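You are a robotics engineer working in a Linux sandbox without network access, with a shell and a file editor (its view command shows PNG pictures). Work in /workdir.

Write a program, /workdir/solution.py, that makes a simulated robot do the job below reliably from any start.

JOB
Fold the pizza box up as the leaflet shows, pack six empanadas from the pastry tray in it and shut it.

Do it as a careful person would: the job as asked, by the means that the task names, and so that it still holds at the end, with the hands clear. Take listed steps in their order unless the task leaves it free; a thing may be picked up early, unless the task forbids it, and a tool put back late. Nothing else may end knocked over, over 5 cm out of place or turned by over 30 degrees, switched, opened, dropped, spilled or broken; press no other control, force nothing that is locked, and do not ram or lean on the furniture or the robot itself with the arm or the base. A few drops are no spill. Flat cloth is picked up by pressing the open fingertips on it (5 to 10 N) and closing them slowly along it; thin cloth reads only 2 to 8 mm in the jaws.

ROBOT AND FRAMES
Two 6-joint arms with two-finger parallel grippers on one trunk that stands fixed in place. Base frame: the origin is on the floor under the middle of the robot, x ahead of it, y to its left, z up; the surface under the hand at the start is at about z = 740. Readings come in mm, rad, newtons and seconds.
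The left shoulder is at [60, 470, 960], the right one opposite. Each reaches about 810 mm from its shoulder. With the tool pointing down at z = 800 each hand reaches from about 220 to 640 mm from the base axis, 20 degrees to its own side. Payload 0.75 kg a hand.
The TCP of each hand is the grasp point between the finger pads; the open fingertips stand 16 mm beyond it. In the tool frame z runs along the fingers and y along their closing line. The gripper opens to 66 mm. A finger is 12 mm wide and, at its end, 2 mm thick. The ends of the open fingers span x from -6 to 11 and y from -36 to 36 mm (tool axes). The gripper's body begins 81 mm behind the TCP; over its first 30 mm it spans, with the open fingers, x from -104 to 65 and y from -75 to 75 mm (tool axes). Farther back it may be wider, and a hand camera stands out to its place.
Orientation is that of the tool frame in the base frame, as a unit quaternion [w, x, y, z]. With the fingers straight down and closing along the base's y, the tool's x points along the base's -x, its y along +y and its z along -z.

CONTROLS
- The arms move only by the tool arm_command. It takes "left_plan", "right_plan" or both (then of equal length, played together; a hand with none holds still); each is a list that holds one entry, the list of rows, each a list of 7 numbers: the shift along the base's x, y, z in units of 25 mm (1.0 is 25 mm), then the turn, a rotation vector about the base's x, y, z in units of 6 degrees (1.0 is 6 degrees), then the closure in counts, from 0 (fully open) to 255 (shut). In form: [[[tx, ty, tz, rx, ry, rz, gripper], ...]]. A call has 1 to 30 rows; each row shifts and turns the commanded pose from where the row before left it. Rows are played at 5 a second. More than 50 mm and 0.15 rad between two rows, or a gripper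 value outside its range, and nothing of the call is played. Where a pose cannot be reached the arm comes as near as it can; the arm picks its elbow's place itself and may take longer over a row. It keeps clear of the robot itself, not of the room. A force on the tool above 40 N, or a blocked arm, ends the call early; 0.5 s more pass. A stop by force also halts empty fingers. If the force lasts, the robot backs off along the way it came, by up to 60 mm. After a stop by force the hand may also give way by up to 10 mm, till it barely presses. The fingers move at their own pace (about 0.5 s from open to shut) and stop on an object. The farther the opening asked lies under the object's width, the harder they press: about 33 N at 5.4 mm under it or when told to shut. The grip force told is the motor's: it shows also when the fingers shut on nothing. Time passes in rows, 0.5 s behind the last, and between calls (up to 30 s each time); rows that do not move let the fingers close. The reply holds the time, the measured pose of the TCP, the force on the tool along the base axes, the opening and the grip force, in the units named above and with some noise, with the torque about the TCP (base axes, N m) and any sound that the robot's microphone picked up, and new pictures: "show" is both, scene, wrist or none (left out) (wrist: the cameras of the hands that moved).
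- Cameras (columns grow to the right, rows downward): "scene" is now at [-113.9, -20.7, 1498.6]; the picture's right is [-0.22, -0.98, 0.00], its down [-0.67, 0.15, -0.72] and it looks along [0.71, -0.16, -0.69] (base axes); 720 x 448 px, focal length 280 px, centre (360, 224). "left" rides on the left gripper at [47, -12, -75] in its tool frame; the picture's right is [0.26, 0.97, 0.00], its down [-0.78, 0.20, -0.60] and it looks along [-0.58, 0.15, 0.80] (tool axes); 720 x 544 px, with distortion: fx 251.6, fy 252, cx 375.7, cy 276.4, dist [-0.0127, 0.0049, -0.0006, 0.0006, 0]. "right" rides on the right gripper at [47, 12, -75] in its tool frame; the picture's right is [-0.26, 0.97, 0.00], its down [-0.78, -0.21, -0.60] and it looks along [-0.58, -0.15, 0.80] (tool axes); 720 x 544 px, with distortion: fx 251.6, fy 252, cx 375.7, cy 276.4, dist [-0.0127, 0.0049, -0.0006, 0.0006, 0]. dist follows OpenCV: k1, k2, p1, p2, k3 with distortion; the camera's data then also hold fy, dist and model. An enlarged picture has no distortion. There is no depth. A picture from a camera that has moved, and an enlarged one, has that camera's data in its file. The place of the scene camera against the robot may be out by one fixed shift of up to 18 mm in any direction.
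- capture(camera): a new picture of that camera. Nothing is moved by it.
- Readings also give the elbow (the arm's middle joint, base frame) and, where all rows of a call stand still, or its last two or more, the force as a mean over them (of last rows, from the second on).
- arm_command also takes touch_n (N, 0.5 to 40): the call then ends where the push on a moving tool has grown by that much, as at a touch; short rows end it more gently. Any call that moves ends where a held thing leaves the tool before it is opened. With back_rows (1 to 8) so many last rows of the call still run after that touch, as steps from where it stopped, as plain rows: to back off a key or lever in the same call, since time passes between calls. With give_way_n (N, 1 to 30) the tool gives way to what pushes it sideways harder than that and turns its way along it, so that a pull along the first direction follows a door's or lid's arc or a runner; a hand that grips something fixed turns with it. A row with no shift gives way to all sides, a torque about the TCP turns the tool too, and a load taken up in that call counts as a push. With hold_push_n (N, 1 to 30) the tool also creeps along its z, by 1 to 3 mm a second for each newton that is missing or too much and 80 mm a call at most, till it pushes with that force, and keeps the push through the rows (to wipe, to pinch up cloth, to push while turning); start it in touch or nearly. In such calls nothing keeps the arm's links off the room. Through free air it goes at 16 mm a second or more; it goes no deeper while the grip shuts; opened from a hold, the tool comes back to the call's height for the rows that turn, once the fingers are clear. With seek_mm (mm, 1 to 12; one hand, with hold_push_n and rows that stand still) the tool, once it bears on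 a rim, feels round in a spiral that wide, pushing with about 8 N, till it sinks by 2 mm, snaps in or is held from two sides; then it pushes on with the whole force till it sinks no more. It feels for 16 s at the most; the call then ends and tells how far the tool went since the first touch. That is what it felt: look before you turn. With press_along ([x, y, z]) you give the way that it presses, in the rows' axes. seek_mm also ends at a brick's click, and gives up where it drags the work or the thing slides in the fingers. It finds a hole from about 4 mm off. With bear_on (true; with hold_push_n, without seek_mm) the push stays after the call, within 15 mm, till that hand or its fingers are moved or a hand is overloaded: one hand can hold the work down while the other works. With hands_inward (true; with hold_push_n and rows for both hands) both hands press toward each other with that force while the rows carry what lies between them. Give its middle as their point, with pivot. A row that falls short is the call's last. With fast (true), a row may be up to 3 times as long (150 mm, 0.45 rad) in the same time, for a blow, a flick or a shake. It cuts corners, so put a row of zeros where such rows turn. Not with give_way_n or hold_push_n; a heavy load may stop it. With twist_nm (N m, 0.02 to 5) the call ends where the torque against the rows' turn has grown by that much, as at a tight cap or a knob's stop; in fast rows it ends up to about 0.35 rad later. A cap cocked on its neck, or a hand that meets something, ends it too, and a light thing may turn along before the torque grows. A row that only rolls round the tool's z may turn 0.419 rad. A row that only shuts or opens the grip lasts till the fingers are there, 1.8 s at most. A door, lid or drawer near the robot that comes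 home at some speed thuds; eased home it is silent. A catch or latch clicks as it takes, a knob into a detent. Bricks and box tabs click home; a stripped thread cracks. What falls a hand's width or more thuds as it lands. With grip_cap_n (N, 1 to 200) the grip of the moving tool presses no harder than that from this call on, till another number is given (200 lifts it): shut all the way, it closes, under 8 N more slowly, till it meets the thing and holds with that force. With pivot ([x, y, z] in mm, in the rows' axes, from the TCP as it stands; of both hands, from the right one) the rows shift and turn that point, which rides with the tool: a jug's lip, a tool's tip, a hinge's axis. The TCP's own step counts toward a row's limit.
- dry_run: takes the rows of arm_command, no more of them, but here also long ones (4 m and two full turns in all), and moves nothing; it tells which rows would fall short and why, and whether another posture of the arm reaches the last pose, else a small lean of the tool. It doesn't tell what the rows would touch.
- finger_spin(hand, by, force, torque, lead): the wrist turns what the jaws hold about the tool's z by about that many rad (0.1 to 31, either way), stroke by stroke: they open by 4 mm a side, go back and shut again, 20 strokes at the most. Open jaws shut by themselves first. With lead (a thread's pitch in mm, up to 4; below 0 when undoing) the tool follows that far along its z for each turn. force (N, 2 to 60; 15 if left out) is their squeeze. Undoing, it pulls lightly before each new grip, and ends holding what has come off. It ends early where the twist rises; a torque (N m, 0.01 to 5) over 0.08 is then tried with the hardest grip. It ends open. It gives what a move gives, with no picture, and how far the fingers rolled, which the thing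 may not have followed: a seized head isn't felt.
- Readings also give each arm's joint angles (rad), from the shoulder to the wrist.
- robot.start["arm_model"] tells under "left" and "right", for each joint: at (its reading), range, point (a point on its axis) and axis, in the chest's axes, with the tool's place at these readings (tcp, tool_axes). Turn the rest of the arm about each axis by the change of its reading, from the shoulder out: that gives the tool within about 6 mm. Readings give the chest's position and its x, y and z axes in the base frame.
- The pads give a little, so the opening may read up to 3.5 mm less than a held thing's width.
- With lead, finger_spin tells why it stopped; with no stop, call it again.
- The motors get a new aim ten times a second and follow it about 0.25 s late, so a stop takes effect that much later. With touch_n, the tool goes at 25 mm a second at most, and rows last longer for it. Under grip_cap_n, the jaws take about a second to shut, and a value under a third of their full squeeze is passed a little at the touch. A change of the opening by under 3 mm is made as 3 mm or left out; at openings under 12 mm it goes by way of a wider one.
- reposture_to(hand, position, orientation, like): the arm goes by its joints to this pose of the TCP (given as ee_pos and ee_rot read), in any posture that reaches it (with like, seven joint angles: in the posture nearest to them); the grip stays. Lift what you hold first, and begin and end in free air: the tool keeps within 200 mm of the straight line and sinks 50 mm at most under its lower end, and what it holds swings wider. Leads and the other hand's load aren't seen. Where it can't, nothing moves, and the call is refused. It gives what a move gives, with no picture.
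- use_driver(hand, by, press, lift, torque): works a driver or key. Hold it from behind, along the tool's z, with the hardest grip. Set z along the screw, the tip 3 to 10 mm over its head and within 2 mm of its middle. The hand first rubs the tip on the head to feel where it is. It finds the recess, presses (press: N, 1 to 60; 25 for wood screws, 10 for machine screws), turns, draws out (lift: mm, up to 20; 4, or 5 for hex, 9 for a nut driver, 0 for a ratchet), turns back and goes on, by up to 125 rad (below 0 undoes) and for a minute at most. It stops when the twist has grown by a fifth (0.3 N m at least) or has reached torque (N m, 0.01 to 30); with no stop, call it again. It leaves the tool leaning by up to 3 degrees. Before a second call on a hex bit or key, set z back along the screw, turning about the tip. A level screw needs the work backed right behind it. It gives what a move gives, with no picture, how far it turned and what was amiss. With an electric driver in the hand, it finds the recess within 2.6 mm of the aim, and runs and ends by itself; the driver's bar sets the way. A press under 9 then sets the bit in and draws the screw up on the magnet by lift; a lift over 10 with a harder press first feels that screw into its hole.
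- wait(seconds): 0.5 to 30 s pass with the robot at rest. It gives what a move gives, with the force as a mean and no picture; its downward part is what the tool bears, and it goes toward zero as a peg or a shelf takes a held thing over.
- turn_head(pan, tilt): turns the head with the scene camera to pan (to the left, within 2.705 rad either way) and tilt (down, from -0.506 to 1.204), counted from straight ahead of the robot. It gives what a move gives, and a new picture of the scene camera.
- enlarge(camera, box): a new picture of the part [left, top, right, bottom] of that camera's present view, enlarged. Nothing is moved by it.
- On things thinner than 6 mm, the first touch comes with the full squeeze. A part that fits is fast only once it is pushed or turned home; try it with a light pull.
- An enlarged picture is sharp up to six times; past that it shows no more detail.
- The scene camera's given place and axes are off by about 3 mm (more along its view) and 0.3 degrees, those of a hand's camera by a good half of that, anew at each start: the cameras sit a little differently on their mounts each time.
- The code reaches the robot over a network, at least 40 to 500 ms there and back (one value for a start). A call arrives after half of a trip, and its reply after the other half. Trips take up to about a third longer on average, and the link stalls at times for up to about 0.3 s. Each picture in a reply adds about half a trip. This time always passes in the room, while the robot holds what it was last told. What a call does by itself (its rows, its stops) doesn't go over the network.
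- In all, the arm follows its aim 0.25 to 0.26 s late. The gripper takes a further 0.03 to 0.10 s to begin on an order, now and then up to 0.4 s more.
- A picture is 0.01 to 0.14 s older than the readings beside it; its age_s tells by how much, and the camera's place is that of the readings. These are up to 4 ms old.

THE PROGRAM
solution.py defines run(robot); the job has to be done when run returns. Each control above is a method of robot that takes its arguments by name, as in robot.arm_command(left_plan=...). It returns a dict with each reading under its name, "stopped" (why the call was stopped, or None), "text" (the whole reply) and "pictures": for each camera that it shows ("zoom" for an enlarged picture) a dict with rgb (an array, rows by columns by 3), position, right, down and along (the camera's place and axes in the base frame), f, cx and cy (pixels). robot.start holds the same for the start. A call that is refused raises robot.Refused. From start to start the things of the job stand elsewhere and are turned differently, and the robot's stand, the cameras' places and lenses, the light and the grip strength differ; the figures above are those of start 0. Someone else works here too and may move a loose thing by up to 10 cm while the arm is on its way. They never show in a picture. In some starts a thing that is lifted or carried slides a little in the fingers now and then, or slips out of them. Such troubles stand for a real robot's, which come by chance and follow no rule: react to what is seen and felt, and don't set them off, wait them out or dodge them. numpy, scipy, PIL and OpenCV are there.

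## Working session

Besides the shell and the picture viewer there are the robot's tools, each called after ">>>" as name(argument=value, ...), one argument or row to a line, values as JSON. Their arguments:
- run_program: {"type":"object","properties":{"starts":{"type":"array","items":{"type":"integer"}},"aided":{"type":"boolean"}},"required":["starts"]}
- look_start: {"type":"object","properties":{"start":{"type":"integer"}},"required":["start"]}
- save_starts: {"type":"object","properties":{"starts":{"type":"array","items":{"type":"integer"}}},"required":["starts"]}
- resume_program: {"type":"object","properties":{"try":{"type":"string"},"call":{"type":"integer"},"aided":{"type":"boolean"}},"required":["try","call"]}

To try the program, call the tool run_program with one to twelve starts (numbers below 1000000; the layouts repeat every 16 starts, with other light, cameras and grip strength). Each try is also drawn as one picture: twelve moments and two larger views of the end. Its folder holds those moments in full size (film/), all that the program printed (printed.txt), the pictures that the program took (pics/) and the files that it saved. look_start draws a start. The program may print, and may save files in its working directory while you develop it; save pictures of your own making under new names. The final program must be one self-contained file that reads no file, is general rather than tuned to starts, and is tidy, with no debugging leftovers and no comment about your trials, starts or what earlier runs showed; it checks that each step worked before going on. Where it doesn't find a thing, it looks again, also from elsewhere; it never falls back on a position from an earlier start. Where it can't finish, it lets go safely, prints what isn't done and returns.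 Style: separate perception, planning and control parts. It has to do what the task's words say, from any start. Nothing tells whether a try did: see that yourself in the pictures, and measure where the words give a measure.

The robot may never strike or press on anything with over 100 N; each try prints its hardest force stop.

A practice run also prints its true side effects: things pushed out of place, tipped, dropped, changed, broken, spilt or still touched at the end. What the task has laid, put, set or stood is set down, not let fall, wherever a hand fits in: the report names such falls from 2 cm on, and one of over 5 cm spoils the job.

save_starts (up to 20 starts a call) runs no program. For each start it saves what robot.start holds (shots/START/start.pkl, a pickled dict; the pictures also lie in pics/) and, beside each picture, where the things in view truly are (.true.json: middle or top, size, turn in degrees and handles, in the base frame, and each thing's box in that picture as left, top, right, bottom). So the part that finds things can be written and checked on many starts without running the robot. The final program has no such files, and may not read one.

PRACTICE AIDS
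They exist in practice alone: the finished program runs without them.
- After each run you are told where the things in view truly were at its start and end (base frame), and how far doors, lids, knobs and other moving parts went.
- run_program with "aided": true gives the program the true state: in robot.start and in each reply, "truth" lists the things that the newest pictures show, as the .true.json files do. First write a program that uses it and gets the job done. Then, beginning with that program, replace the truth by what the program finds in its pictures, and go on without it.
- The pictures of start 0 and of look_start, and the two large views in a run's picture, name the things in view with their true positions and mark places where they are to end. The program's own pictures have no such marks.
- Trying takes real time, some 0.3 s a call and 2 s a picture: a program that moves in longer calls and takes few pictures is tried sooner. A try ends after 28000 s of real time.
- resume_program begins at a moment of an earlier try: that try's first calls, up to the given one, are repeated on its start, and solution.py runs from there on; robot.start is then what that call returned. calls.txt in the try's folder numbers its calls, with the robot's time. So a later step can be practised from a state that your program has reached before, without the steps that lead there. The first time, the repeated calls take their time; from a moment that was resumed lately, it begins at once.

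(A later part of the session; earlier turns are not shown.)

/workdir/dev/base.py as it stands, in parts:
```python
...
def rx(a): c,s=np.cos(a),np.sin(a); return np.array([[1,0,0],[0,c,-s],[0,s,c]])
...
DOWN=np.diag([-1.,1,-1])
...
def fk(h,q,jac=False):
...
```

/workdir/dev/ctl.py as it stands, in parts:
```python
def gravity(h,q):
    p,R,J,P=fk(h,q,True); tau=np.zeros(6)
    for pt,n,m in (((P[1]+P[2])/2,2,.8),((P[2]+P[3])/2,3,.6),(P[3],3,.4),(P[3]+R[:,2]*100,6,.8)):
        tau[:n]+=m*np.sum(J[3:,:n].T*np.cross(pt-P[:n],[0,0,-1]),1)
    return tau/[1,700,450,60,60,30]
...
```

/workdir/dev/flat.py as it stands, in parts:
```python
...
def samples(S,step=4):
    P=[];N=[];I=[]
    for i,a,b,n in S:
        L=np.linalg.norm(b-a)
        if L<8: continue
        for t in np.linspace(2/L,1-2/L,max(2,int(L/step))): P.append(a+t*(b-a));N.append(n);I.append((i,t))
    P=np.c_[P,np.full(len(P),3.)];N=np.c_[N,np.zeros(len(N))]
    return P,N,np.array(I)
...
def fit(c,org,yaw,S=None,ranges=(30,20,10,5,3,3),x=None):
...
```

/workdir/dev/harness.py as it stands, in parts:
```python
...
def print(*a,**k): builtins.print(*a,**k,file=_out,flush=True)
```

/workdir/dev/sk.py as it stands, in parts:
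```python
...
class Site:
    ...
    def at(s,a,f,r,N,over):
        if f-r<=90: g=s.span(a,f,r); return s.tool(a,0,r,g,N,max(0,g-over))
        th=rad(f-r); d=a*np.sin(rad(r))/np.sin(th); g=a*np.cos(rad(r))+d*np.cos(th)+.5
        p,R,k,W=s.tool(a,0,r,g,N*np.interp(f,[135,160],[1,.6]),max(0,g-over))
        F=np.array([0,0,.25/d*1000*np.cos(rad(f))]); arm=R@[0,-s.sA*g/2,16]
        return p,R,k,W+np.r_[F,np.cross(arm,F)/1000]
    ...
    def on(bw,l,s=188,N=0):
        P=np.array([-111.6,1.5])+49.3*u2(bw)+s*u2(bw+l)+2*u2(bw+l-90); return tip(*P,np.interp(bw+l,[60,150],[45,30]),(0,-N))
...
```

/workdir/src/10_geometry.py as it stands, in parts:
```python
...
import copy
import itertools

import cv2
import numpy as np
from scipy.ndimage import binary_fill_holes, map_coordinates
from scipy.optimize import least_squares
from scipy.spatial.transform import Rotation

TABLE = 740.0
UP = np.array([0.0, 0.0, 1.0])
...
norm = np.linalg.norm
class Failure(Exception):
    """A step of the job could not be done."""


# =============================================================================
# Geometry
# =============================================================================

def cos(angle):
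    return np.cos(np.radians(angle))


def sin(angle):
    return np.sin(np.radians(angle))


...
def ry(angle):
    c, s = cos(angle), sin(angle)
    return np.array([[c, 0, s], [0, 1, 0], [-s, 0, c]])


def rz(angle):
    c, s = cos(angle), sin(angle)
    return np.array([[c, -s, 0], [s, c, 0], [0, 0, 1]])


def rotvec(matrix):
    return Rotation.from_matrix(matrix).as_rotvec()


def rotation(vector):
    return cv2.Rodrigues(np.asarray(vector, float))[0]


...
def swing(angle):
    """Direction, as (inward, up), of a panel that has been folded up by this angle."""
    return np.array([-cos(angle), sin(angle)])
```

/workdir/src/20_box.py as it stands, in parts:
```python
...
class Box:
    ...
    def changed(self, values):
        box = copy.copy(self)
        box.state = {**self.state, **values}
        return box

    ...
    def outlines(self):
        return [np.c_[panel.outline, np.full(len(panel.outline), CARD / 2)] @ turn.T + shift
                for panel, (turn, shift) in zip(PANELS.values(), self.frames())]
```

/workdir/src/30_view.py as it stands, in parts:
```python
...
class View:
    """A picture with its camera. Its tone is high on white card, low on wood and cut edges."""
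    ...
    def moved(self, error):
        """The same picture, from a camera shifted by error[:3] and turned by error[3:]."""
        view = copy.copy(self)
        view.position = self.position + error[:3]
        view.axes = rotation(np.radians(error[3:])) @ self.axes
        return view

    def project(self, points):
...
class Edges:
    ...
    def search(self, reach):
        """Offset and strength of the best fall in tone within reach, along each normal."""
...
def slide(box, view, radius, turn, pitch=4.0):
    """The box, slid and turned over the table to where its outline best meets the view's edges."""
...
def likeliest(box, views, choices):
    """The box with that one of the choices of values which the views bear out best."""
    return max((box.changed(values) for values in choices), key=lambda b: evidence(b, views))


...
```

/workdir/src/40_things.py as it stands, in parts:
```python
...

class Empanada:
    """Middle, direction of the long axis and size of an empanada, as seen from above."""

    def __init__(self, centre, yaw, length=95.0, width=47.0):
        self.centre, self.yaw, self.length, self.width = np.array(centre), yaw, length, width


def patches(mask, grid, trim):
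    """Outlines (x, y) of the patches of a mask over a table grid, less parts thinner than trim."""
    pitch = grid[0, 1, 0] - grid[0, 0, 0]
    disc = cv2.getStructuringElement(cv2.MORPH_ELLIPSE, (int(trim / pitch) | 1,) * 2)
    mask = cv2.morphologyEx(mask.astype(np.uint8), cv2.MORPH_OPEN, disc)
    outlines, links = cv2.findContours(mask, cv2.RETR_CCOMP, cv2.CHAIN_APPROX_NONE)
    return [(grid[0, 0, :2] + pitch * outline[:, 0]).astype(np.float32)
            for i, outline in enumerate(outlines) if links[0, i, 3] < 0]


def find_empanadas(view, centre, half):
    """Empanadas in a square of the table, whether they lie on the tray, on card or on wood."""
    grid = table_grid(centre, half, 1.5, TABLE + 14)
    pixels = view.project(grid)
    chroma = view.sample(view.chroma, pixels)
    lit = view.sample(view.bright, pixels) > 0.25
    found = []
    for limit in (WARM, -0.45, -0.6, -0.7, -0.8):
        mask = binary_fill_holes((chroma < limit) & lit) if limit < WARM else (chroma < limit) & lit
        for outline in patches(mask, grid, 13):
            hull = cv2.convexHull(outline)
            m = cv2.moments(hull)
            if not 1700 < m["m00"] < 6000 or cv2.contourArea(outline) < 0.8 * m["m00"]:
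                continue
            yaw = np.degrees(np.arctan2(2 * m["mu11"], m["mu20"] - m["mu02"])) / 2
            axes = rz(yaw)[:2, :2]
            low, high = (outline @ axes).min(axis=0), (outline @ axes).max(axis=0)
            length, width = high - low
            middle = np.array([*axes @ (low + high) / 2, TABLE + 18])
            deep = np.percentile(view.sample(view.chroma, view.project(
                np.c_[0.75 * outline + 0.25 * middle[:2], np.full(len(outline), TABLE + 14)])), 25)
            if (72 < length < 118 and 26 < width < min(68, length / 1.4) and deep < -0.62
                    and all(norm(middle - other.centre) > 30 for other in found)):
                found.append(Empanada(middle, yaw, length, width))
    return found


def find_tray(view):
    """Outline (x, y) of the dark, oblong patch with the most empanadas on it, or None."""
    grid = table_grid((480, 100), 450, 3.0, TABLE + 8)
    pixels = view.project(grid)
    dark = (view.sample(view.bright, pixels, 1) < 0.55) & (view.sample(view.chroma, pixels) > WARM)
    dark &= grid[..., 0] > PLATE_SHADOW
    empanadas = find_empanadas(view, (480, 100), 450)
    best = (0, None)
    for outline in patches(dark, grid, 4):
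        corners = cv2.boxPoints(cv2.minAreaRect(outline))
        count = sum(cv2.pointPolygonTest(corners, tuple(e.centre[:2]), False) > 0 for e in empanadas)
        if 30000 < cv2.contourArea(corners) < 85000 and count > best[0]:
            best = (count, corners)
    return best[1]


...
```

```bash
cd /workdir; cat > src/50_arm.py <<'E'
# =============================================================================
# Arm control
# =============================================================================

SIDES = {"left": -1, "right": 1}
OPEN, TIP = 66.0, 16.0
LINKS = np.array([[0, 0, 0], [0, 0, 0], [59.55, 0, 300], [0, 0, 300], [0, 0, 0], [0, 0, 199.7]])
ROLLS = (True, False, False, True, False, True)
LOWEST = np.array([-3.01, -1.77, 0.08, -3.01, -1.79, -3.01])
HIGHEST = np.array([3.01, 1.18, 3.06, 3.01, 2.15, 3.01])
FRICTION = np.radians([0.17, 0.3, 0.42, 0.16, 0.2, 0.2])     # by which the joints trail
LOADED_FRICTION = np.radians([0, 0.75, 0, 0, 0, 0])
SAG = np.radians([0, 1.15, 0.35, 0.35, 0.25, 0])
STIFFNESS = np.array([180.0, 205, 230, 70, 120, 30])          # N m / rad

Pose = namedtuple("Pose", "point axes gap wrench", defaults=(np.zeros(6),))


def tip_pose(tip, axes, gap, force=(0, 0, 0), finger=0, asked=None):
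    """The pose that has a fingertip (finger +1 or -1; 0: between them) push at a point."""
    lever = axes @ [0, finger * gap / 2, TIP]
    return Pose(tip - lever, axes, gap if asked is None else asked,
                np.r_[force, np.cross(lever, force) / 1000])


def shifted(pose, shift, gap=None):
    return Pose(pose.point + shift, pose.axes, pose.gap if gap is None else gap)


def shoulder(hand):
    return np.array([60.0, -470.0 * SIDES[hand], 960.0])


def forward(hand, joints):
    """TCP, tool axes, Jacobian and the share of the arm's weight that each joint bears."""
    point, axes, places, spins = shoulder(hand), np.eye(3), [], []
    for angle, link, roll in zip(np.degrees(joints), LINKS, ROLLS):
        point = point + axes @ link
        places.append(point)
        spins.append(SIDES[hand] * axes[:, 2] if roll else axes[:, 1])
        axes = axes @ (rz(SIDES[hand] * angle) if roll else ry(angle))
    places, spins = np.array(places), np.array(spins)
    weight = np.zeros(6)
    for centre, count, mass in (((places[1] + places[2]) / 2, 2, 0.8),
                                ((places[2] + places[3]) / 2, 3, 0.6),
                                (places[3], 3, 0.4), (places[3] + 100 * axes[:, 2], 6, 0.8)):
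        lever = centre - places[:count]
        weight[:count] += mass * (spins[:count, 1] * lever[:, 0] - spins[:count, 0] * lever[:, 1])
    jacobian = np.vstack([np.cross(spins, point - places).T, spins.T])
    return point, axes, jacobian, weight / [1, 700, 450, 60, 60, 30]


def inverse(hand, point, axes):
    """The joint angles, with either bend of the wrist, that bring the TCP to a pose."""
    wrist = point - LINKS[5, 2] * axes[:, 2] - shoulder(hand)
    upper, lower, offset = norm(LINKS[2]), LINKS[3, 2], np.arctan2(LINKS[2, 0], LINKS[2, 2])
    cosine = (wrist @ wrist - upper ** 2 - lower ** 2) / (2 * upper * lower)
    if abs(cosine) > 1:
        return []
    bend, heading = np.arccos(cosine), np.arctan2(wrist[1], wrist[0])
    pitch = (np.arctan2(norm(wrist[:2]), wrist[2])
             - np.arctan2(lower * np.sin(bend), upper + lower * np.cos(bend)))
    rest = (rz(np.degrees(heading)) @ ry(np.degrees(pitch + bend))).T @ axes
    side = SIDES[hand]
    options = [np.array([side * heading, pitch - offset, bend + offset,
                         side * np.arctan2(s * rest[1, 2], s * rest[0, 2]),
                         s * np.arccos(np.clip(rest[2, 2], -1, 1)),
                         side * np.arctan2(s * rest[2, 1], -s * rest[2, 0])]) for s in (1, -1)]
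    return [q for q in options if (q > LOWEST).all() and (q < HIGHEST).all()]


class Calibration:
    """What a hand's readings are out by, as learnt from the places that its camera saw from."""

    SPREAD = np.r_[np.radians([1, 1, 1, 3, 3, 3]),              # zero points of the joints
                   np.radians([0.1, 0.3, 1, 0.3, 0.3, 0.1]),    # their give under the arm's weight
                   12, 12, 4,                                   # place of the shoulder
                   1.5, 1.5, 2.5]                               # place of the camera on the hand

    def __init__(self, hand):
        self.hand, self.samples = hand, []
        self.values, self.nearby = np.zeros(len(self.SPREAD)), np.zeros(3)

    @property
    def base(self):
        return self.values[12:15]

    @property
    def mount(self):
        return self.values[15:]

    def offsets(self, weight):
        return self.values[:6] + self.values[6:12] * weight

    def true(self, joints):
        point, axes, _, _ = forward(self.hand, joints + self.offsets(forward(self.hand, joints)[3]))
        return point + self.base + self.nearby, axes

    def solve(self, pose, near):
        """The readings, nearest to the given ones, at which the hand truly has a pose, or None."""
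        options = inverse(self.hand, pose.point - self.base - self.nearby, pose.axes)
        if not options:
            return None
        joints = min(options, key=lambda q: abs(q - near).sum())
        return joints - self.offsets(forward(self.hand, joints)[3])

    def add(self, joints, point, axes):
        self.samples.append((joints, forward(self.hand, joints)[3], point, axes))
        scale = np.array([1, 1, 1, 200, 200, 200]) / 0.7
        for width in (np.inf, 10, 4):
            normal, right = np.diag(self.SPREAD ** -2), -self.values / self.SPREAD ** 2
            for joints, weight, point, axes in self.samples:
                tcp, tool, jacobian, _ = forward(self.hand, joints + self.offsets(weight))
                miss = np.r_[point - tcp - self.base - tool @ self.mount, rotvec(axes @ tool.T)]
                slope = scale[:, None] * np.c_[jacobian, jacobian * weight, np.eye(6, 3),
                                               np.eye(6, 3) @ tool]
                trust = 1 / (1 + (norm(scale * miss) / width) ** 2)
                normal += trust * slope.T @ slope
                right += trust * slope.T @ (scale * miss)
            self.values = self.values + np.linalg.solve(normal, right)
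        self.nearby = 0.7 * np.clip(miss[:3], -3, 3)

    def shift(self, shift):
        self.values[12:15] += shift
        self.samples = [(q, weight, point + shift, axes) for q, weight, point, axes in self.samples]


class Link:
    """The robot, with its newest readings and the number of clicks that it has heard."""

    def __init__(self, robot):
        self.robot, self.readings, self.clicks = robot, robot.start, 0

    def call(self, name, **arguments):
        reply = getattr(self.robot, name)(**arguments)
        if "right_ee_pos" in reply:
            self.readings = reply
        self.clicks += sum(line.count("click") for line in reply["text"].splitlines()
                           if "heard" in line)
        return reply

    def wait(self, seconds):
        self.call("wait", seconds=seconds)


class Arm:
    """Moves a soft arm to true poses, allowing for its sag, its friction and the push asked for."""

    def __init__(self, link, hand):
        self.link, self.hand, self.model = link, hand, Calibration(hand)
        self.heading = np.zeros(6)
        self.restart(OPEN)
        self.command = forward(hand, self.joints - SAG * forward(hand, self.joints)[3])[:2]

    def restart(self, gap):
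        """Takes up from the measured pose, as the robot does after a stop."""
        self.command, self.joints = self.read_pose(), self.read_joints()
        self.goal = Pose(*self.model.true(self.joints), gap)
        self.bias, self.load = (np.zeros(3), np.eye(3)), np.zeros(6)

    def read(self, name):
        return np.array(self.link.readings[f"{self.hand}_{name}"], float)

    def read_pose(self):
        return self.read("ee_pos"), Rotation.from_quat(np.roll(self.read("ee_rot"), -1)).as_matrix()

    def read_joints(self):
        joints = np.delete(self.read("joint angles"), 2)
        point, _, jacobian, _ = forward(self.hand, joints)
        slope = jacobian[:3]
        return joints + np.linalg.solve(slope.T @ slope + 1e4 * np.eye(6),
                                        slope.T @ (self.read("ee_pos") - point))

    @property
    def gap(self):
        return float(self.read("finger_gap"))

    @property
    def pose(self):
        return Pose(*self.model.true(self.read_joints()), self.gap)

    def fingertip(self, finger=0):
        point, axes, gap, _ = self.pose
        return point + axes @ [0, finger * gap / 2, TIP]

    def view(self):
        """A new picture from the hand's camera, placed where the camera truly is."""
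        view = View(self.link.call("capture", camera=self.hand)["pictures"][self.hand])
        (read_point, read_axes), (point, axes, _, _) = self.read_pose(), self.pose
        turn = axes @ read_axes.T
        view.position = point + axes @ self.model.mount + turn @ (view.position - read_point)
        view.axes = turn @ view.axes
        return view

    def calibrate(self, supposed, seen):
        """Learns from a view of this hand that turned out to be taken from another place."""
        point, axes, _, _ = self.pose
        turn = seen.axes @ supposed.axes.T
        point = seen.position + turn @ (point + axes @ self.model.mount - supposed.position)
        self.model.add(self.read_joints(), point, turn @ axes)
        self.goal = Pose(*self.model.true(self.joints), *self.goal[2:])

    def solve(self, pose):
        joints = self.model.solve(pose, self.joints)
        if joints is None:
            raise Blocked(f"the {self.hand} hand cannot reach {pose.point.round()}")
        return joints

    def rows(self, joints, gap, wrench=np.zeros(6)):
        """Rows that take the command on to where the joints come to rest at these readings."""
        _, _, jacobian, weight = forward(self.hand, joints)
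        load = jacobian.T @ (wrench / [1000, 1000, 1000, 1, 1, 1]) / STIFFNESS
        change = joints + load - self.joints - self.load
        self.heading = np.clip(self.heading + change / np.radians(0.08), -1, 1)
        self.joints, self.load = joints, load
        lag = FRICTION + LOADED_FRICTION * abs(weight - load * STIFFNESS / 7.3)
        point, axes, _, _ = forward(self.hand, joints + lag * self.heading - SAG * weight + load)
        point, axes = point - self.bias[0], axes @ self.bias[1].T
        shift, turn = point - self.command[0], np.degrees(rotvec(axes @ self.command[1].T))
        self.command = point, axes
        count = int(max(norm(shift) / 48, norm(turn) / 8.4)) + 1
        closure = np.clip(255 * (1 - gap / OPEN), 0, 255)
        return [np.r_[shift / 25 / count, turn / 6 / count, closure].tolist()] * count

    def play(self, steps, hold, options):
        """Plays (joints, pose) steps. Gives how many were made and why it stopped, if it did."""
        rows, made = [], []
        for i, (joints, pose) in enumerate(steps):
            rows += self.rows(joints, pose.gap, pose.wrench)
            made += [i] * (len(rows) - len(made))
            self.goal = pose
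        rows += [[0.0] * 6 + rows[-1][6:]] * hold
        made += [len(steps) - 1] * hold
        for first in range(0, len(rows), 30):
            reply = self.link.call("arm_command", **options,
                                   **{f"{self.hand}_plan": [rows[first:first + 30]]})
            if reply["stopped"]:
                row = re.search(r"row (\d+)", reply["stopped"])
                index = made[min(first + int(row[1]) - 1 if row else first, len(made) - 1)]
                self.restart(steps[index][1].gap)
                return index, reply["stopped"]
        self.fell_short = "out of reach" in reply["text"]
        return len(steps), None

    def line(self, poses, step, turn):
        """Steps along straight lines through the poses."""
        steps, start = [], self.goal
        for pose in poses:
            shift, spin = pose.point - start.point, rotvec(pose.axes @ start.axes.T)
            wrench = pose.wrench - start.wrench
            count = max(1, norm(shift) / step, np.degrees(norm(spin)) / turn, norm(wrench[:3]) / 8)
            for t in np.linspace(0, 1, int(np.ceil(count)) + 1)[1:]:
                between = Pose(start.point + t * shift, rotation(t * spin) @ start.axes,
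                               start.gap + t * (pose.gap - start.gap), start.wrench + t * wrench)
                steps.append((self.solve(between), between))
            start = pose
        return steps

    def attempt(self, *poses, step=25, turn=6, hold=1, **options):
        """Goes through the poses until anything stops the hand. Tells whether it came through."""
        return self.play(self.line(poses, step, turn), hold, options)[1] is None

    def follow(self, steps, hold, options):
        for _ in range(5):
            made, stop = self.play(steps, hold, options)
            if stop is None:
                return
            if "held thing" not in stop:
                break
            steps = steps[made:]
        raise Blocked(f"the {self.hand} hand was stopped")

    def push(self, *poses, step=25, turn=6, hold=1, **options):
        """Goes through the poses in touch with the work, whether or not it stays in the grip."""
        self.follow(self.line(poses, step, turn), hold, options)

    def move(self, *poses, **options):
        """Goes through the poses in free air, and notes what the arm then is off by."""
        self.push(*poses, **options)
        self.note_bias()

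    def note_bias(self):
        if not self.fell_short:
            point, axes, _, _ = forward(self.hand, self.read_joints())
            wanted_point, wanted_axes, _, _ = forward(self.hand, self.joints)
            self.nudge(wanted_point - point, wanted_axes.T @ axes)

    def nudge(self, shift, turn=np.eye(3)):
        self.bias = (self.bias[0] - shift, turn @ self.bias[1])

    def travel(self, pose, hold=1):
        """Goes to a pose by the joints, through free air, and no lower than the way's ends."""
        start, end = self.joints, self.solve(pose)
        floor = min(self.goal.point[2], pose.point[2])
        count = int(max(abs(end - start) @ [18, 18, 14, 3, 5, 0], abs(end - start).sum() * 5,
                        abs(end - start).max() * 8)) + 1
        steps = []
        for t in np.linspace(0, 1, count + 1)[1:]:
            joints = start + t * (end - start)
            slope = forward(self.hand, joints)[2][:3, :3]
            lack = max(0, floor - self.model.true(joints)[0][2])
            joints[:3] += np.linalg.solve(slope.T @ slope + 900 * np.eye(3), slope[2] * lack)
            steps.append((joints, Pose(*self.model.true(joints), pose.gap)))
        self.follow(steps, hold, {})
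        self.note_bias()

    def rise(self, height, gap=None):
        """Goes straight up till the TCP is at least this high over the table."""
        lift = max(0, TABLE + height - self.goal.point[2])
        self.move(shifted(self.goal, lift * UP, gap), grip_cap_n=200)
E
python3 - <<'E'
p='/workdir/src/10_geometry.py'; s=open(p).read()
s=s.replace('import itertools\n','import itertools\nimport re\nfrom collections import namedtuple\n').replace('from scipy.optimize import least_squares\n','')
s=s.replace('''    """A step of the job could not be done."""
''','''    """A step of the job could not be done."""


class Blocked(Failure):
    """A hand met something or could not reach its pose."""
''')
open(p,'w').write(s)
p='/workdir/src/50_arm.py'; s=open(p).read()
s=s.replace("        self.heading = np.zeros(6)\n","        self.heading, self.fell_short = np.zeros(6), False\n")
open(p,'w').write(s)
E
cat > dev/t7.py <<'E'
from t1 import *
rng=np.random.default_rng(0)
for h in SIDES:
    for k in range(3):
        q=rng.uniform([-1,-.5,.5,-2,-1.5,-2],[1,1,2,2,2,2]); p,R,J,w=forward(h,q); p0,R0,J0,_=b0.fk(h,q,True)
        print(abs(p-p0).max(),abs(J-J0).max(),abs(w-b0.gravity(h,q)).max(),min(abs(a-q).max() for a in inverse(h,p,R)))
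E
cd dev; python3 t7.py
```

```text
0.0 0.0 0.0 7.771561172376096e-16
0.0 0.0 0.0 8.881784197001252e-16
0.0 0.0 0.0 2.220446049250313e-16
0.0 0.0 0.0 4.440892098500626e-16
0.0 0.0 0.0 2.220446049250313e-16
0.0 5.684341886080802e-14 5.551115123125783e-17 7.771561172376096e-16
```

```bash
cd /workdir; python3 - <<'E'
import pickle,numpy as np
np.set_printoptions(precision=2,suppress=True)
for r in ('036','042','046','051','052','055'):
    L=pickle.load(open(f'runs/{r}_start3/log.pkl','rb'))if __import__('os').path.exists(f'runs/{r}_start3/log.pkl') else []
    for h in ('right','left'):
        Q=np.array([it[2][h+'_joint angles'] for it in L if h+'_joint angles' in it[2]])
        if len(Q): print(r,h,Q.min(0)[4:],Q.max(0)[4:])
E
```

```text
036 right [-2.21  0.28 -1.99] [1.14 1.58 2.14]
036 left [0.   1.61 0.89] [0.   1.62 0.89]
042 right [0.04 0.92 0.15] [0.33 1.42 0.68]
042 left [-0.04  0.3  -2.34] [0.34 1.89 0.89]
046 right [-1.23  0.4  -1.87] [2.19 1.49 1.35]
046 left [ 0.61  0.38 -2.58] [ 0.61  0.38 -2.58]
051 right [-1.24  0.6  -1.71] [0.27 1.52 0.9 ]
051 left [-0.02  0.38 -2.58] [ 0.61  1.66 -0.51]
052 right [ 0.04  0.83 -2.45] [0.8  1.77 0.67]
052 left [0.02 1.44 0.97] [0.02 1.44 0.97]
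```

```bash
cd /workdir; python3 - <<'E'
p='src/50_arm.py'; s=open(p).read()
s=s.replace('''    """The joint angles, with either bend of the wrist, that bring the TCP to a pose."""''','''    """The joint angles that bring the TCP to a pose with elbow up and wrist bent down, or None."""''')
s=s.replace('''    if abs(cosine) > 1:
        return []''','''    if abs(cosine) > 1:
        return None''')
a=s.index("    options = [np.array([side"); b=s.index("class Calibration")
s=s[:a]+'''    joints = np.array([side * heading, pitch - offset, bend + offset,
                       side * np.arctan2(rest[1, 2], rest[0, 2]),
                       np.arccos(np.clip(rest[2, 2], -1, 1)),
                       side * np.arctan2(rest[2, 1], -rest[2, 0])])
    return joints if (joints > LOWEST).all() and (joints < HIGHEST).all() else None


'''+s[b:]
a=s.index("    def solve(self, pose, near)"); b=s.index("    def add(")
s=s[:a]+'''    def solve(self, pose):
        """The readings at which the hand truly has a pose, or None."""
        joints = inverse(self.hand, pose.point - self.base - self.nearby, pose.axes)
        return None if joints is None else joints - self.offsets(forward(self.hand, joints)[3])

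'''+s[b:]
s=s.replace("self.model.solve(pose, self.joints)","self.model.solve(pose)").replace("-3.01, -1.79, -3.01]","-3.01, 0.0, -3.01]")
open(p,'w').write(s)
E
cat > src/45_eyes.py <<'E'
PLACE = ["x", "y", "yaw"]


class SceneCamera:
    """The head's camera, with what has been found out about where it really is."""

    def __init__(self, link):
        self.link, self.error, self.whole = link, np.zeros(6), None

    def turn(self, pan, tilt):
        self.whole = View(self.link.call("turn_head", pan=pan, tilt=tilt)["pictures"]["scene"], True)
        return self.whole.moved(self.error)

    def enlarge(self, points, margin):
        """A new, enlarged picture of these points with a margin of table around them."""
        around = np.vstack([points + [x, y, 0] for x in (-margin, margin) for y in (-margin, margin)])
        pixels = self.whole.moved(self.error).project(around)
        size = np.array(self.whole.tone.shape[::-1])
        extent = size * np.clip((np.ptp(pixels, axis=0) / size).max(), 1 / 6, 1)
        corner = np.clip((pixels.min(axis=0) + pixels.max(axis=0) - extent) / 2, 0, size - extent)
        box = np.r_[corner, corner + extent].astype(int).tolist()
        picture = self.link.call("enlarge", camera="scene", box=box)["pictures"]["zoom"]
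        return View(picture, True).moved(self.error)

    def show(self, box):
        return self.enlarge(np.vstack(box.outlines()), 45)

    def calibrate(self, box):
        """Takes the camera's height and tilt from the known size of the blank."""
        view = self.show(box)
        box, (seen,) = fit(box, [view], PLACE, [(10, 0.3)], (10, 5, 3, 2, 2))
        self.error += np.r_[seen.position - view.position,
                            np.degrees(rotvec(seen.axes @ view.axes.T))]
        return box


def align(box, view, doubt):
    """A hand's view, with its camera put where the box's edges show it to be."""
    if doubt > 1.5:
        seen = slide(box, view, 48, 8, pitch=3.0)
        turn = np.array([0, 0, box["yaw"] - seen["yaw"]])
        place = box.origin + rz(turn[2]) @ (view.position - seen.origin)
        view = view.moved(np.r_[place - view.position, turn])
    reaches = (24, 16, 8, 4) if doubt > 1.5 else (12, 6, 3)
    return fit(box, [view], [], [(2.5 * doubt, 0.6 * doubt)], reaches)[1][0]


def track(box, scene, wrist, doubt, folds):
    """The box as the views show it now, and the hand's view (if any) with its camera put right.

    folds is a list of dicts; each gives the angles to be tried together for one or two creases.
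    """
    box = fit(slide(box, scene, 120, 30), [scene], PLACE, [None], (8, 4, 2))[0]
    views = [scene] + ([align(box, wrist, doubt)] if wrist else [])
    for angles in folds:
        box = likeliest(box, views, [dict(zip(angles, values))
                                     for values in itertools.product(*angles.values())])
    if wrist and doubt <= 1.5:
        views[1] = align(box, wrist, doubt)
    names = PLACE + list({name: 0 for angles in folds for name in angles})
    box, views = fit(box, views, names, [None, (2.0 * doubt, 0.5 * doubt)][:len(views)], (4, 2, 2))
    return box, views[1] if wrist else None
E
cat > src/60_plan.py <<'E'
# =============================================================================
# Planning
# =============================================================================

HOVER = 75.0
PARKED = {"left": Pose(np.array([270.0, 560, 990]), rz(-90) @ DOWN, OPEN),
          "right": Pose(np.array([280.0, -720, 1000]), DOWN, OPEN)}
WAITING = Pose(np.array([360.0, -330, 1010]), DOWN, OPEN)

# Hand poses for learning what an arm's readings are out by: place in the box frame, and turns.
VIEWPOINTS = {
    "right": [((20, 0, 190), 0, 0, 0), ((-40, 0, 200), 20, -10, -30), ((0, 60, 130), 0, -20, 70),
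              ((60, -60, 150), 15, 10, -60), ((-20, -100, 150), -15, 0, 40),
              ((-60, 60, 140), 0, 20, 0)],
    "left": [((-40, 260, 200), -15, 0, -90), ((0, 300, 150), 0, 0, -70),
             ((-20, 220, 150), -45, -10, -90), ((-60, 170, 140), -45, 0, -120),
             ((-40, 230, 170), -30, 0, -180), ((-70, 200, 120), -50, -15, -160),
             ((-70, 130, 125), -50, -10, -170)]}


def viewpoints(hand, box):
    origin = np.array([np.clip(box["x"], 370, 440), box["y"], TABLE])
    return [Pose(origin + place, rx(a) @ ry(b) @ rz(c) @ DOWN, OPEN)
            for place, a, b, c in VIEWPOINTS[hand]]


def stands(room, tray):
    """Where the box should stand for each part of the work: in reach, clear of leaflet and tray."""
    edge = float(tray[:, 1].min())
    return {"far side": (min(420, room - 202), min(-340, edge - 245)),
            "near side": (min(445, room - 134), min(-340, edge - 245)),
            "far ears": (min(410, room - 206), min(-370, edge - 245)),
            "wall top": (392, min(-305, edge - 245)),
            "front wall": (390, min(-280, edge - 215)),
            "lid": (min(425, room - 138), -335),
            "packing": (405, min(-215, edge - 138))}


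def plan_drag(box, stand, tolerance):
    """From where to where a fingertip should drag the box next; None if it stands near enough."""
    goal = box.changed({"x": stand[0], "y": stand[1], "yaw": 0.0})
    spots = (-10, 40, -70) if box["back wall"] > 8 else (-90, 40 if box["front wall"] else 80, -290)
    middle, *ends = [(box.at(0, y, CARD), goal.at(0, y, CARD)) for y in spots]
    end = max(ends, key=lambda way: norm(way[1] - way[0]))
    if norm(end[1] - end[0]) < tolerance:
        return None
    start, finish = middle if norm(middle[1] - middle[0]) > 0.65 * norm(end[1] - end[0]) else end
    return start, start + (finish - start) * (1.03 + 2 / norm(finish - start))


def drag_pose(point, height, push=0):
    return tip_pose(point + height * UP, ry(6) @ rz(90) @ DOWN, 0, -push * UP)


class Hinge:
    """Hand poses in the upright plane across a crease: x runs inward from it, and z up."""

    def __init__(self, box, x, y, heading, finger, tilt=0):
        self.origin, self.axes = box.at(x, y, 0), box.axes @ rz(heading)
        self.tilted, self.finger = box.axes @ ry(tilt) @ rz(heading), finger

    def pose(self, x, z, roll, gap, force=(0, 0), asked=None, outer=False):
        """Has the inner (or outer) fingertip at x, z, with the hand leaning inward by roll."""
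        axes = self.tilted @ ry(roll) @ rz(-90 * self.finger) @ DOWN
        return tip_pose(self.origin + self.axes @ [x, 0, z], axes, gap,
                        self.axes @ [force[0], 0, force[1]],
                        -self.finger if outer else self.finger, asked)

    def local(self, point):
        return ((point - self.origin) @ self.axes)[[0, 2]]


# A crease that is folded by strokes: where the hand works on it, the panel's length, which finger
# is the inner one, the angle to rest at, the angle to fold to, and for how long it is held there.
Crease = namedtuple("Crease", "panel x y heading length finger goal aim hold inset")
FAR_SIDE = Crease("far side", SIDE_X, 60, 180, SIDE, 1, 82, 145, 15, 42)
NEAR_SIDE = Crease("near side", -SIDE_X, 10, 0, SIDE, -1, 82, 145, 15, 42)
WALL_TOP = Crease("wall top", 0, TOP_Y, -90, TOP + INNER, -1, 31, 85, 2, 42)
FAR_WING = Crease("far wing", WING_X, -330, 180, WING, -1, 90, 158, 12, 46)
NEAR_WING = Crease("near wing", -WING_X, -330, 0, WING, 1, 90, 158, 12, 46)
LID_FLAP = Crease("flap", 0, FLAP_Y, 90, FLAP, 1, 52, 104, 8, 46)


class Stroke:
    """One finger holds the card down inside a crease and the other bears on the panel's edge;
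    the hand then rolls about the first fingertip, which lifts the edge, and the jaws fold it over.
    """

    PUSH, ROLL = 21.0, 45

    def __init__(self, box, crease, aim):
        self.hinge = Hinge(box, crease.x, crease.y, crease.heading, crease.finger)
        self.length, self.aim, self.level = crease.length, aim, CARD
        self.angle = float(np.clip(box[crease.panel], 0, 88))
        self.roll = -2.8 if self.angle < 8 else -1.0
        self.inset = min(crease.inset, 62 - self.span(0, self.angle, self.roll))
        slack = 4 if self.angle < 30 else 6
        self.gap = min(OPEN, self.span(self.inset, self.angle, self.roll) + slack)

    def span(self, inset, angle, roll):
        """The opening at which the outer finger meets the panel's edge."""
        return (inset * cos(roll) + self.length * cos(angle - roll)
                + CARD / 2 * (sin(angle - roll) - sin(roll)))

    def lifted(self, roll):
        """The panel's angle after the hand has rolled this far with the edge stuck to the pad."""
        rise = self.length * sin(self.angle - self.roll) + self.inset * (sin(roll) - sin(self.roll))
        return roll + np.degrees(np.arcsin(min(rise / self.length, 0.985)))

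    def above(self, height, roll=None, gap=None, push=0):
        return self.hinge.pose(self.inset, self.level + height, self.roll if roll is None else roll,
                               self.gap if gap is None else gap, (0, -push))

    def hover(self):
        return self.above(HOVER, 0, OPEN)

    def folding(self, angle, roll, squeeze):
        """Holds the panel at an angle, asking for an opening that is too small by squeeze."""
        if angle - roll <= 90:
            gap = self.span(self.inset, angle, roll)
            return self.hinge.pose(self.inset, self.level, roll, gap, (0, -self.PUSH),
                                   max(0, gap - squeeze))
        lever = self.inset * sin(roll) / sin(angle - roll)
        gap = self.inset * cos(roll) + lever * cos(angle - roll) + 0.5
        push = self.PUSH * np.interp(angle, [135, 160], [1, 0.6])
        inner = self.hinge.pose(self.inset, self.level, roll, gap, (0, -push), max(0, gap - squeeze))
        outer = self.hinge.pose(0, 0, roll, gap, (0, 250 / lever * cos(angle)), outer=True)
        return inner._replace(wrench=inner.wrench + outer.wrench)

    def grip(self):
        return self.folding(self.angle, self.roll, 6 if self.angle < 50 else 2)

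    def fold(self):
        """The poses of the fold, and the angle and roll at its end."""
        last = self.ROLL
        while last > 20 and self.lifted(last) > self.aim:
            last -= 1
        rolls = np.linspace(self.roll, last, 13)[1:]
        angles = np.array([self.lifted(roll) for roll in rolls])
        if angles[-1] - last > 52:
            angles += (min(self.aim, last + 90) - angles[-1]) * np.linspace(0, 1, 12) ** 3
        poses = [self.folding(angle, roll, np.interp(roll, [15, 45], [8, 4]) if angle - roll < 65 else 3)
                 for angle, roll in zip(angles, rolls)]
        end = angles[-1]
        if last + 89 <= end < self.aim and self.inset > 28:
            poses += [self.folding(angle, last, 3) for angle in np.linspace(end, self.aim, 4)[1:]]
            end = self.aim
        return poses, end, last

    def release(self, end, last):
        roll = last - (20 if end < 100 else 35)
        angle = max(end - 25, 0) if end < 50 else 0.55 * end
        gap = min(OPEN, self.span(self.inset, angle, roll) + 10)
        return [self.folding(min(end, last + 90), last, 2), self.folding(angle, roll, 0),
                self.above(0, roll, gap, 0.6 * self.PUSH), self.above(0, roll, gap),
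                self.above(8, roll, gap), self.above(8, min(roll, 10), min(OPEN, gap + 8))]


def ear_pose(box, ear, angle, height, gap, push=0):
    """The fingers astride an ear that is turned in by this angle."""
    side, end = 1 if "far" in ear else -1, 1 if "front" in ear else -1
    axes = box.axes @ ry(side * (90 - box[PANELS[ear].parent])) @ rz(side * end * angle)
    tip = box.at(side * SIDE_X, end * EAR_Y, CARD / 2) + axes @ [0, 34 * end, height]
    return tip_pose(tip, axes @ rz(-90 * side * end) @ DOWN, gap, -push * UP)


def front_hinge(box, along, finger=-1, tilt=0):
    return Hinge(box, along, WALL_Y, -90, finger, tilt)


def strip_pose(box, wall, top, inner, push=0, reach=31, clear=0):
    """The left hand's outer finger against the outside of wall top and inner wall."""
    total = wall + top + inner
    root = np.array([0, CARD / 2]) + WALL * swing(wall) + TOP * swing(wall + top)
    if total > 54:
        spot = root + (reach - TOP) * swing(total) + (CARD / 2 + clear) * swing(total - 90)
    else:
        edge = root + INNER * swing(total) + CARD / 2 * swing(total - 90)
        spot = edge - (TOP + INNER - reach) * swing(54) + clear * swing(-36)
    return front_hinge(box, -75, 1, -15).pose(
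        *spot, np.interp(total, [60, 140, 180], [-36, -40, -45]),
        np.interp(total, [130, 165], [OPEN, 8]), push * swing(total + 90), outer=True)


def side_wall_pose(box, gap, back=0, push=0):
    """The left hand astride the near side wall, to hold the box down."""
    axes = box.axes @ rx(-33) @ rz(-90) @ DOWN
    return tip_pose(box.at(-SIDE_X, 50, 30) - back * axes[:, 2], axes, gap, -push * UP)


def wing_pose(box, angle, gap, back=0):
    """The right hand astride the near wing, with lid and back wall raised by this angle."""
    axes = box.axes @ rx(-0.42 * angle) @ ry(7) @ rz(90) @ DOWN
    spot = box.at(0, -WALL_Y, CARD / 2) + box.axes @ rx(-angle) @ [3 - WING_X, -WALL - 150, 24]
    return Pose(spot - (8 + back) * axes[:, 2], axes, gap)


def on_lid(wall, lid, reach):
    """The point (Y, z) of the lid that lies this far from its crease."""
    return np.array([-WALL_Y, CARD / 2]) + WALL * swing(wall) + reach * swing(wall + lid)


def behind_pose(box, spot, lean=45, push=0):
    """The shut right hand, coming from behind the box, with its tip at a point (Y, z)."""
    return tip_pose(box.at(0, *spot), box.axes @ rx(lean) @ rz(90) @ DOWN, 0, -push * UP)


def lid_pose(box, wall, lid, reach, push=0, clear=0):
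    """The right hand's tip on the outside of the lid."""
    spot = on_lid(wall, lid, reach) + (2 + clear) * swing(wall + lid - 90)
    return behind_pose(box, spot, np.interp(wall + lid, [60, 150], [45, 30]), push)


AJAR = 68


def tuck_pose(box, flap, depth=28, clear=0, push=0):
    """The shut left hand's slanted side against the flap's edge, with the lid ajar."""
    y, z = on_lid(90, AJAR, LID) + FLAP * swing(90 + AJAR + flap)
    tip = box.at(-40, y + 3.5 + clear - depth * np.tan(np.radians(10)), z - depth)
    return tip_pose(tip, box.axes @ rx(-30) @ DOWN, 0, box.axes @ [0, -push, 0])


SLOTS = [(x, y) for y in (-60, -2, 56) for x in (52, -52)]
BODY = np.array(list(itertools.product((-104, 65), (-75, 75), (-81, -111))), float)
TIPS = np.array(list(itertools.product((-6, 11), (-31, 31), (TIP,))), float)
CARRY, OVER_WALL = 44.0, 62.0


def grip_pose(empanada, spin, lean, tilt):
    """The fingers astride an empanada, their tips just clear of what it lies on."""
    axes = rz(empanada.yaw + spin) @ ry(lean) @ rx(tilt) @ DOWN
    height = empanada.floor + 3.5 - 0.06 * abs(tilt) - (TIPS @ axes[2]).min()
    point = np.array([*empanada.centre, height])
    return Pose(point - np.array([*axes[:2, 2], 0]) * (height - empanada.floor - 12) / -axes[2, 2],
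                axes, OPEN - abs(tilt) / 2)


def allowed(arm, pose, height, room):
    """The joints for a pose if the arm has it to spare and the hand's body is clear, else None."""
    body = pose.point + BODY @ pose.axes.T
    if body[:, 2].min() < TABLE + height or (body[:, 0] > room + 0.45 * (body[:, 2] - TABLE)).any():
        return None
    joints = arm.model.solve(pose)
    if joints is None or joints[2] < 0.68 or joints[4] < 0.2 or abs(joints[[3, 5]]).max() > 2.8:
        return None
    point, axes, _, _ = forward(arm.hand, joints)
    away, aside = np.degrees(np.arcsin([-axes[0, 2], abs(axes[1, 2])]))
    plate = np.interp(away, [-30, 0, 8, 24], [300, 255, 231, 215]) + aside * (0.4 if away > 0 else 0)
    return joints if point[0] + 8 * axes[0, 2] > plate else None


def plan_carry(arm, source, target, height, room):
    """The easiest pair of grip poses, with its cost, for taking an empanada to a place; or None."""
    best = None
    for lean, tilt in itertools.product(range(-36, 37, 4), range(-18, 19, 6)):
        effort = abs(lean) + 3.5 * abs(tilt)
        if best and effort > best[0]:
            continue
        ends = [[(pose, joints) for pose in (grip_pose(thing, spin, lean, tilt) for spin in (0, 180))
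                 if (joints := allowed(arm, pose, floor, room)) is not None]
                for thing, floor in ((source, 42), (target, height))]
        for (pick, a), (place, b) in itertools.product(*ends):
            cost = effort + 5 * abs(a - b).sum() + 3 * (abs(a[5]) + abs(b[5]))
            if np.degrees(norm(rotvec(pick.axes @ place.axes.T))) < 150 > np.degrees(abs(a[5] - b[5])):
                best = min(best or (np.inf,), (cost, pick, place), key=lambda plan: plan[0])
    return best


def carry_path(box, pick, place):
    """From pick to over place, low down except where the way crosses one of the box's walls."""
    spin, way = rotvec(place.axes @ pick.axes.T), place.point - pick.point
    poses = [shifted(pick, CARRY * UP, 0)]
    for t in np.linspace(0, 1, int(norm(way) / 25) + 2)[1:]:
        x, y, _ = box.local(pick.point + t * way)
        outside = max(abs(x) - SIDE_X, abs(y) - WALL_Y)
        lift = np.interp(abs(outside), [65, 90], [OVER_WALL, CARRY])
        poses.append(Pose(pick.point + t * way + lift * UP, rotation(t * spin) @ pick.axes, 0))
    return poses


def free_spots(tray, others):
    """Places on the tray with room for an empanada and the fingers, nearest the right arm first."""
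    spots = []
    for side in (tray[1] - tray[0], tray[2] - tray[1]):
        yaw = float(np.degrees(np.arctan2(side[1], side[0])))
        axes = rz(yaw)[:2, :2]
        low, high = (tray @ axes).min(axis=0) + [60, 48], (tray @ axes).max(axis=0) - [60, 48]
        for spot in itertools.product(*np.linspace(low, high, 9).T):
            centre = axes @ spot
            if not any(cv2.rotatedRectangleIntersection((tuple(centre), (108, 88), yaw),
                                                        (tuple(e.centre), (95, 47), e.yaw))[0]
                       for e in others):
                spots.append(Empanada(centre, yaw))
    return sorted(spots, key=lambda spot: norm(spot.centre - shoulder("right")[:2]))
E
python3 - <<'E'
p='/workdir/src/40_things.py'; s=open(p).read()
a=s.index('class Empanada'); b=s.index('def patches')
s=s[:a]+'''Empanada = namedtuple("Empanada", "centre yaw floor", defaults=(TABLE + 4,))


'''+s[b:]
s=s.replace("middle = np.array([*axes @ (low + high) / 2, TABLE + 18])","middle = axes @ (low + high) / 2").replace("middle[:2]","middle").replace("Empanada(middle, yaw, length, width)","Empanada(middle, float(yaw))").replace("tuple(e.centre[:2])","tuple(e.centre)")
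s=s.replace('robot\n\n\nEmp','robot\n\nEmp')
open(p,'w').write(s)
E
```

```text
(no output)
```

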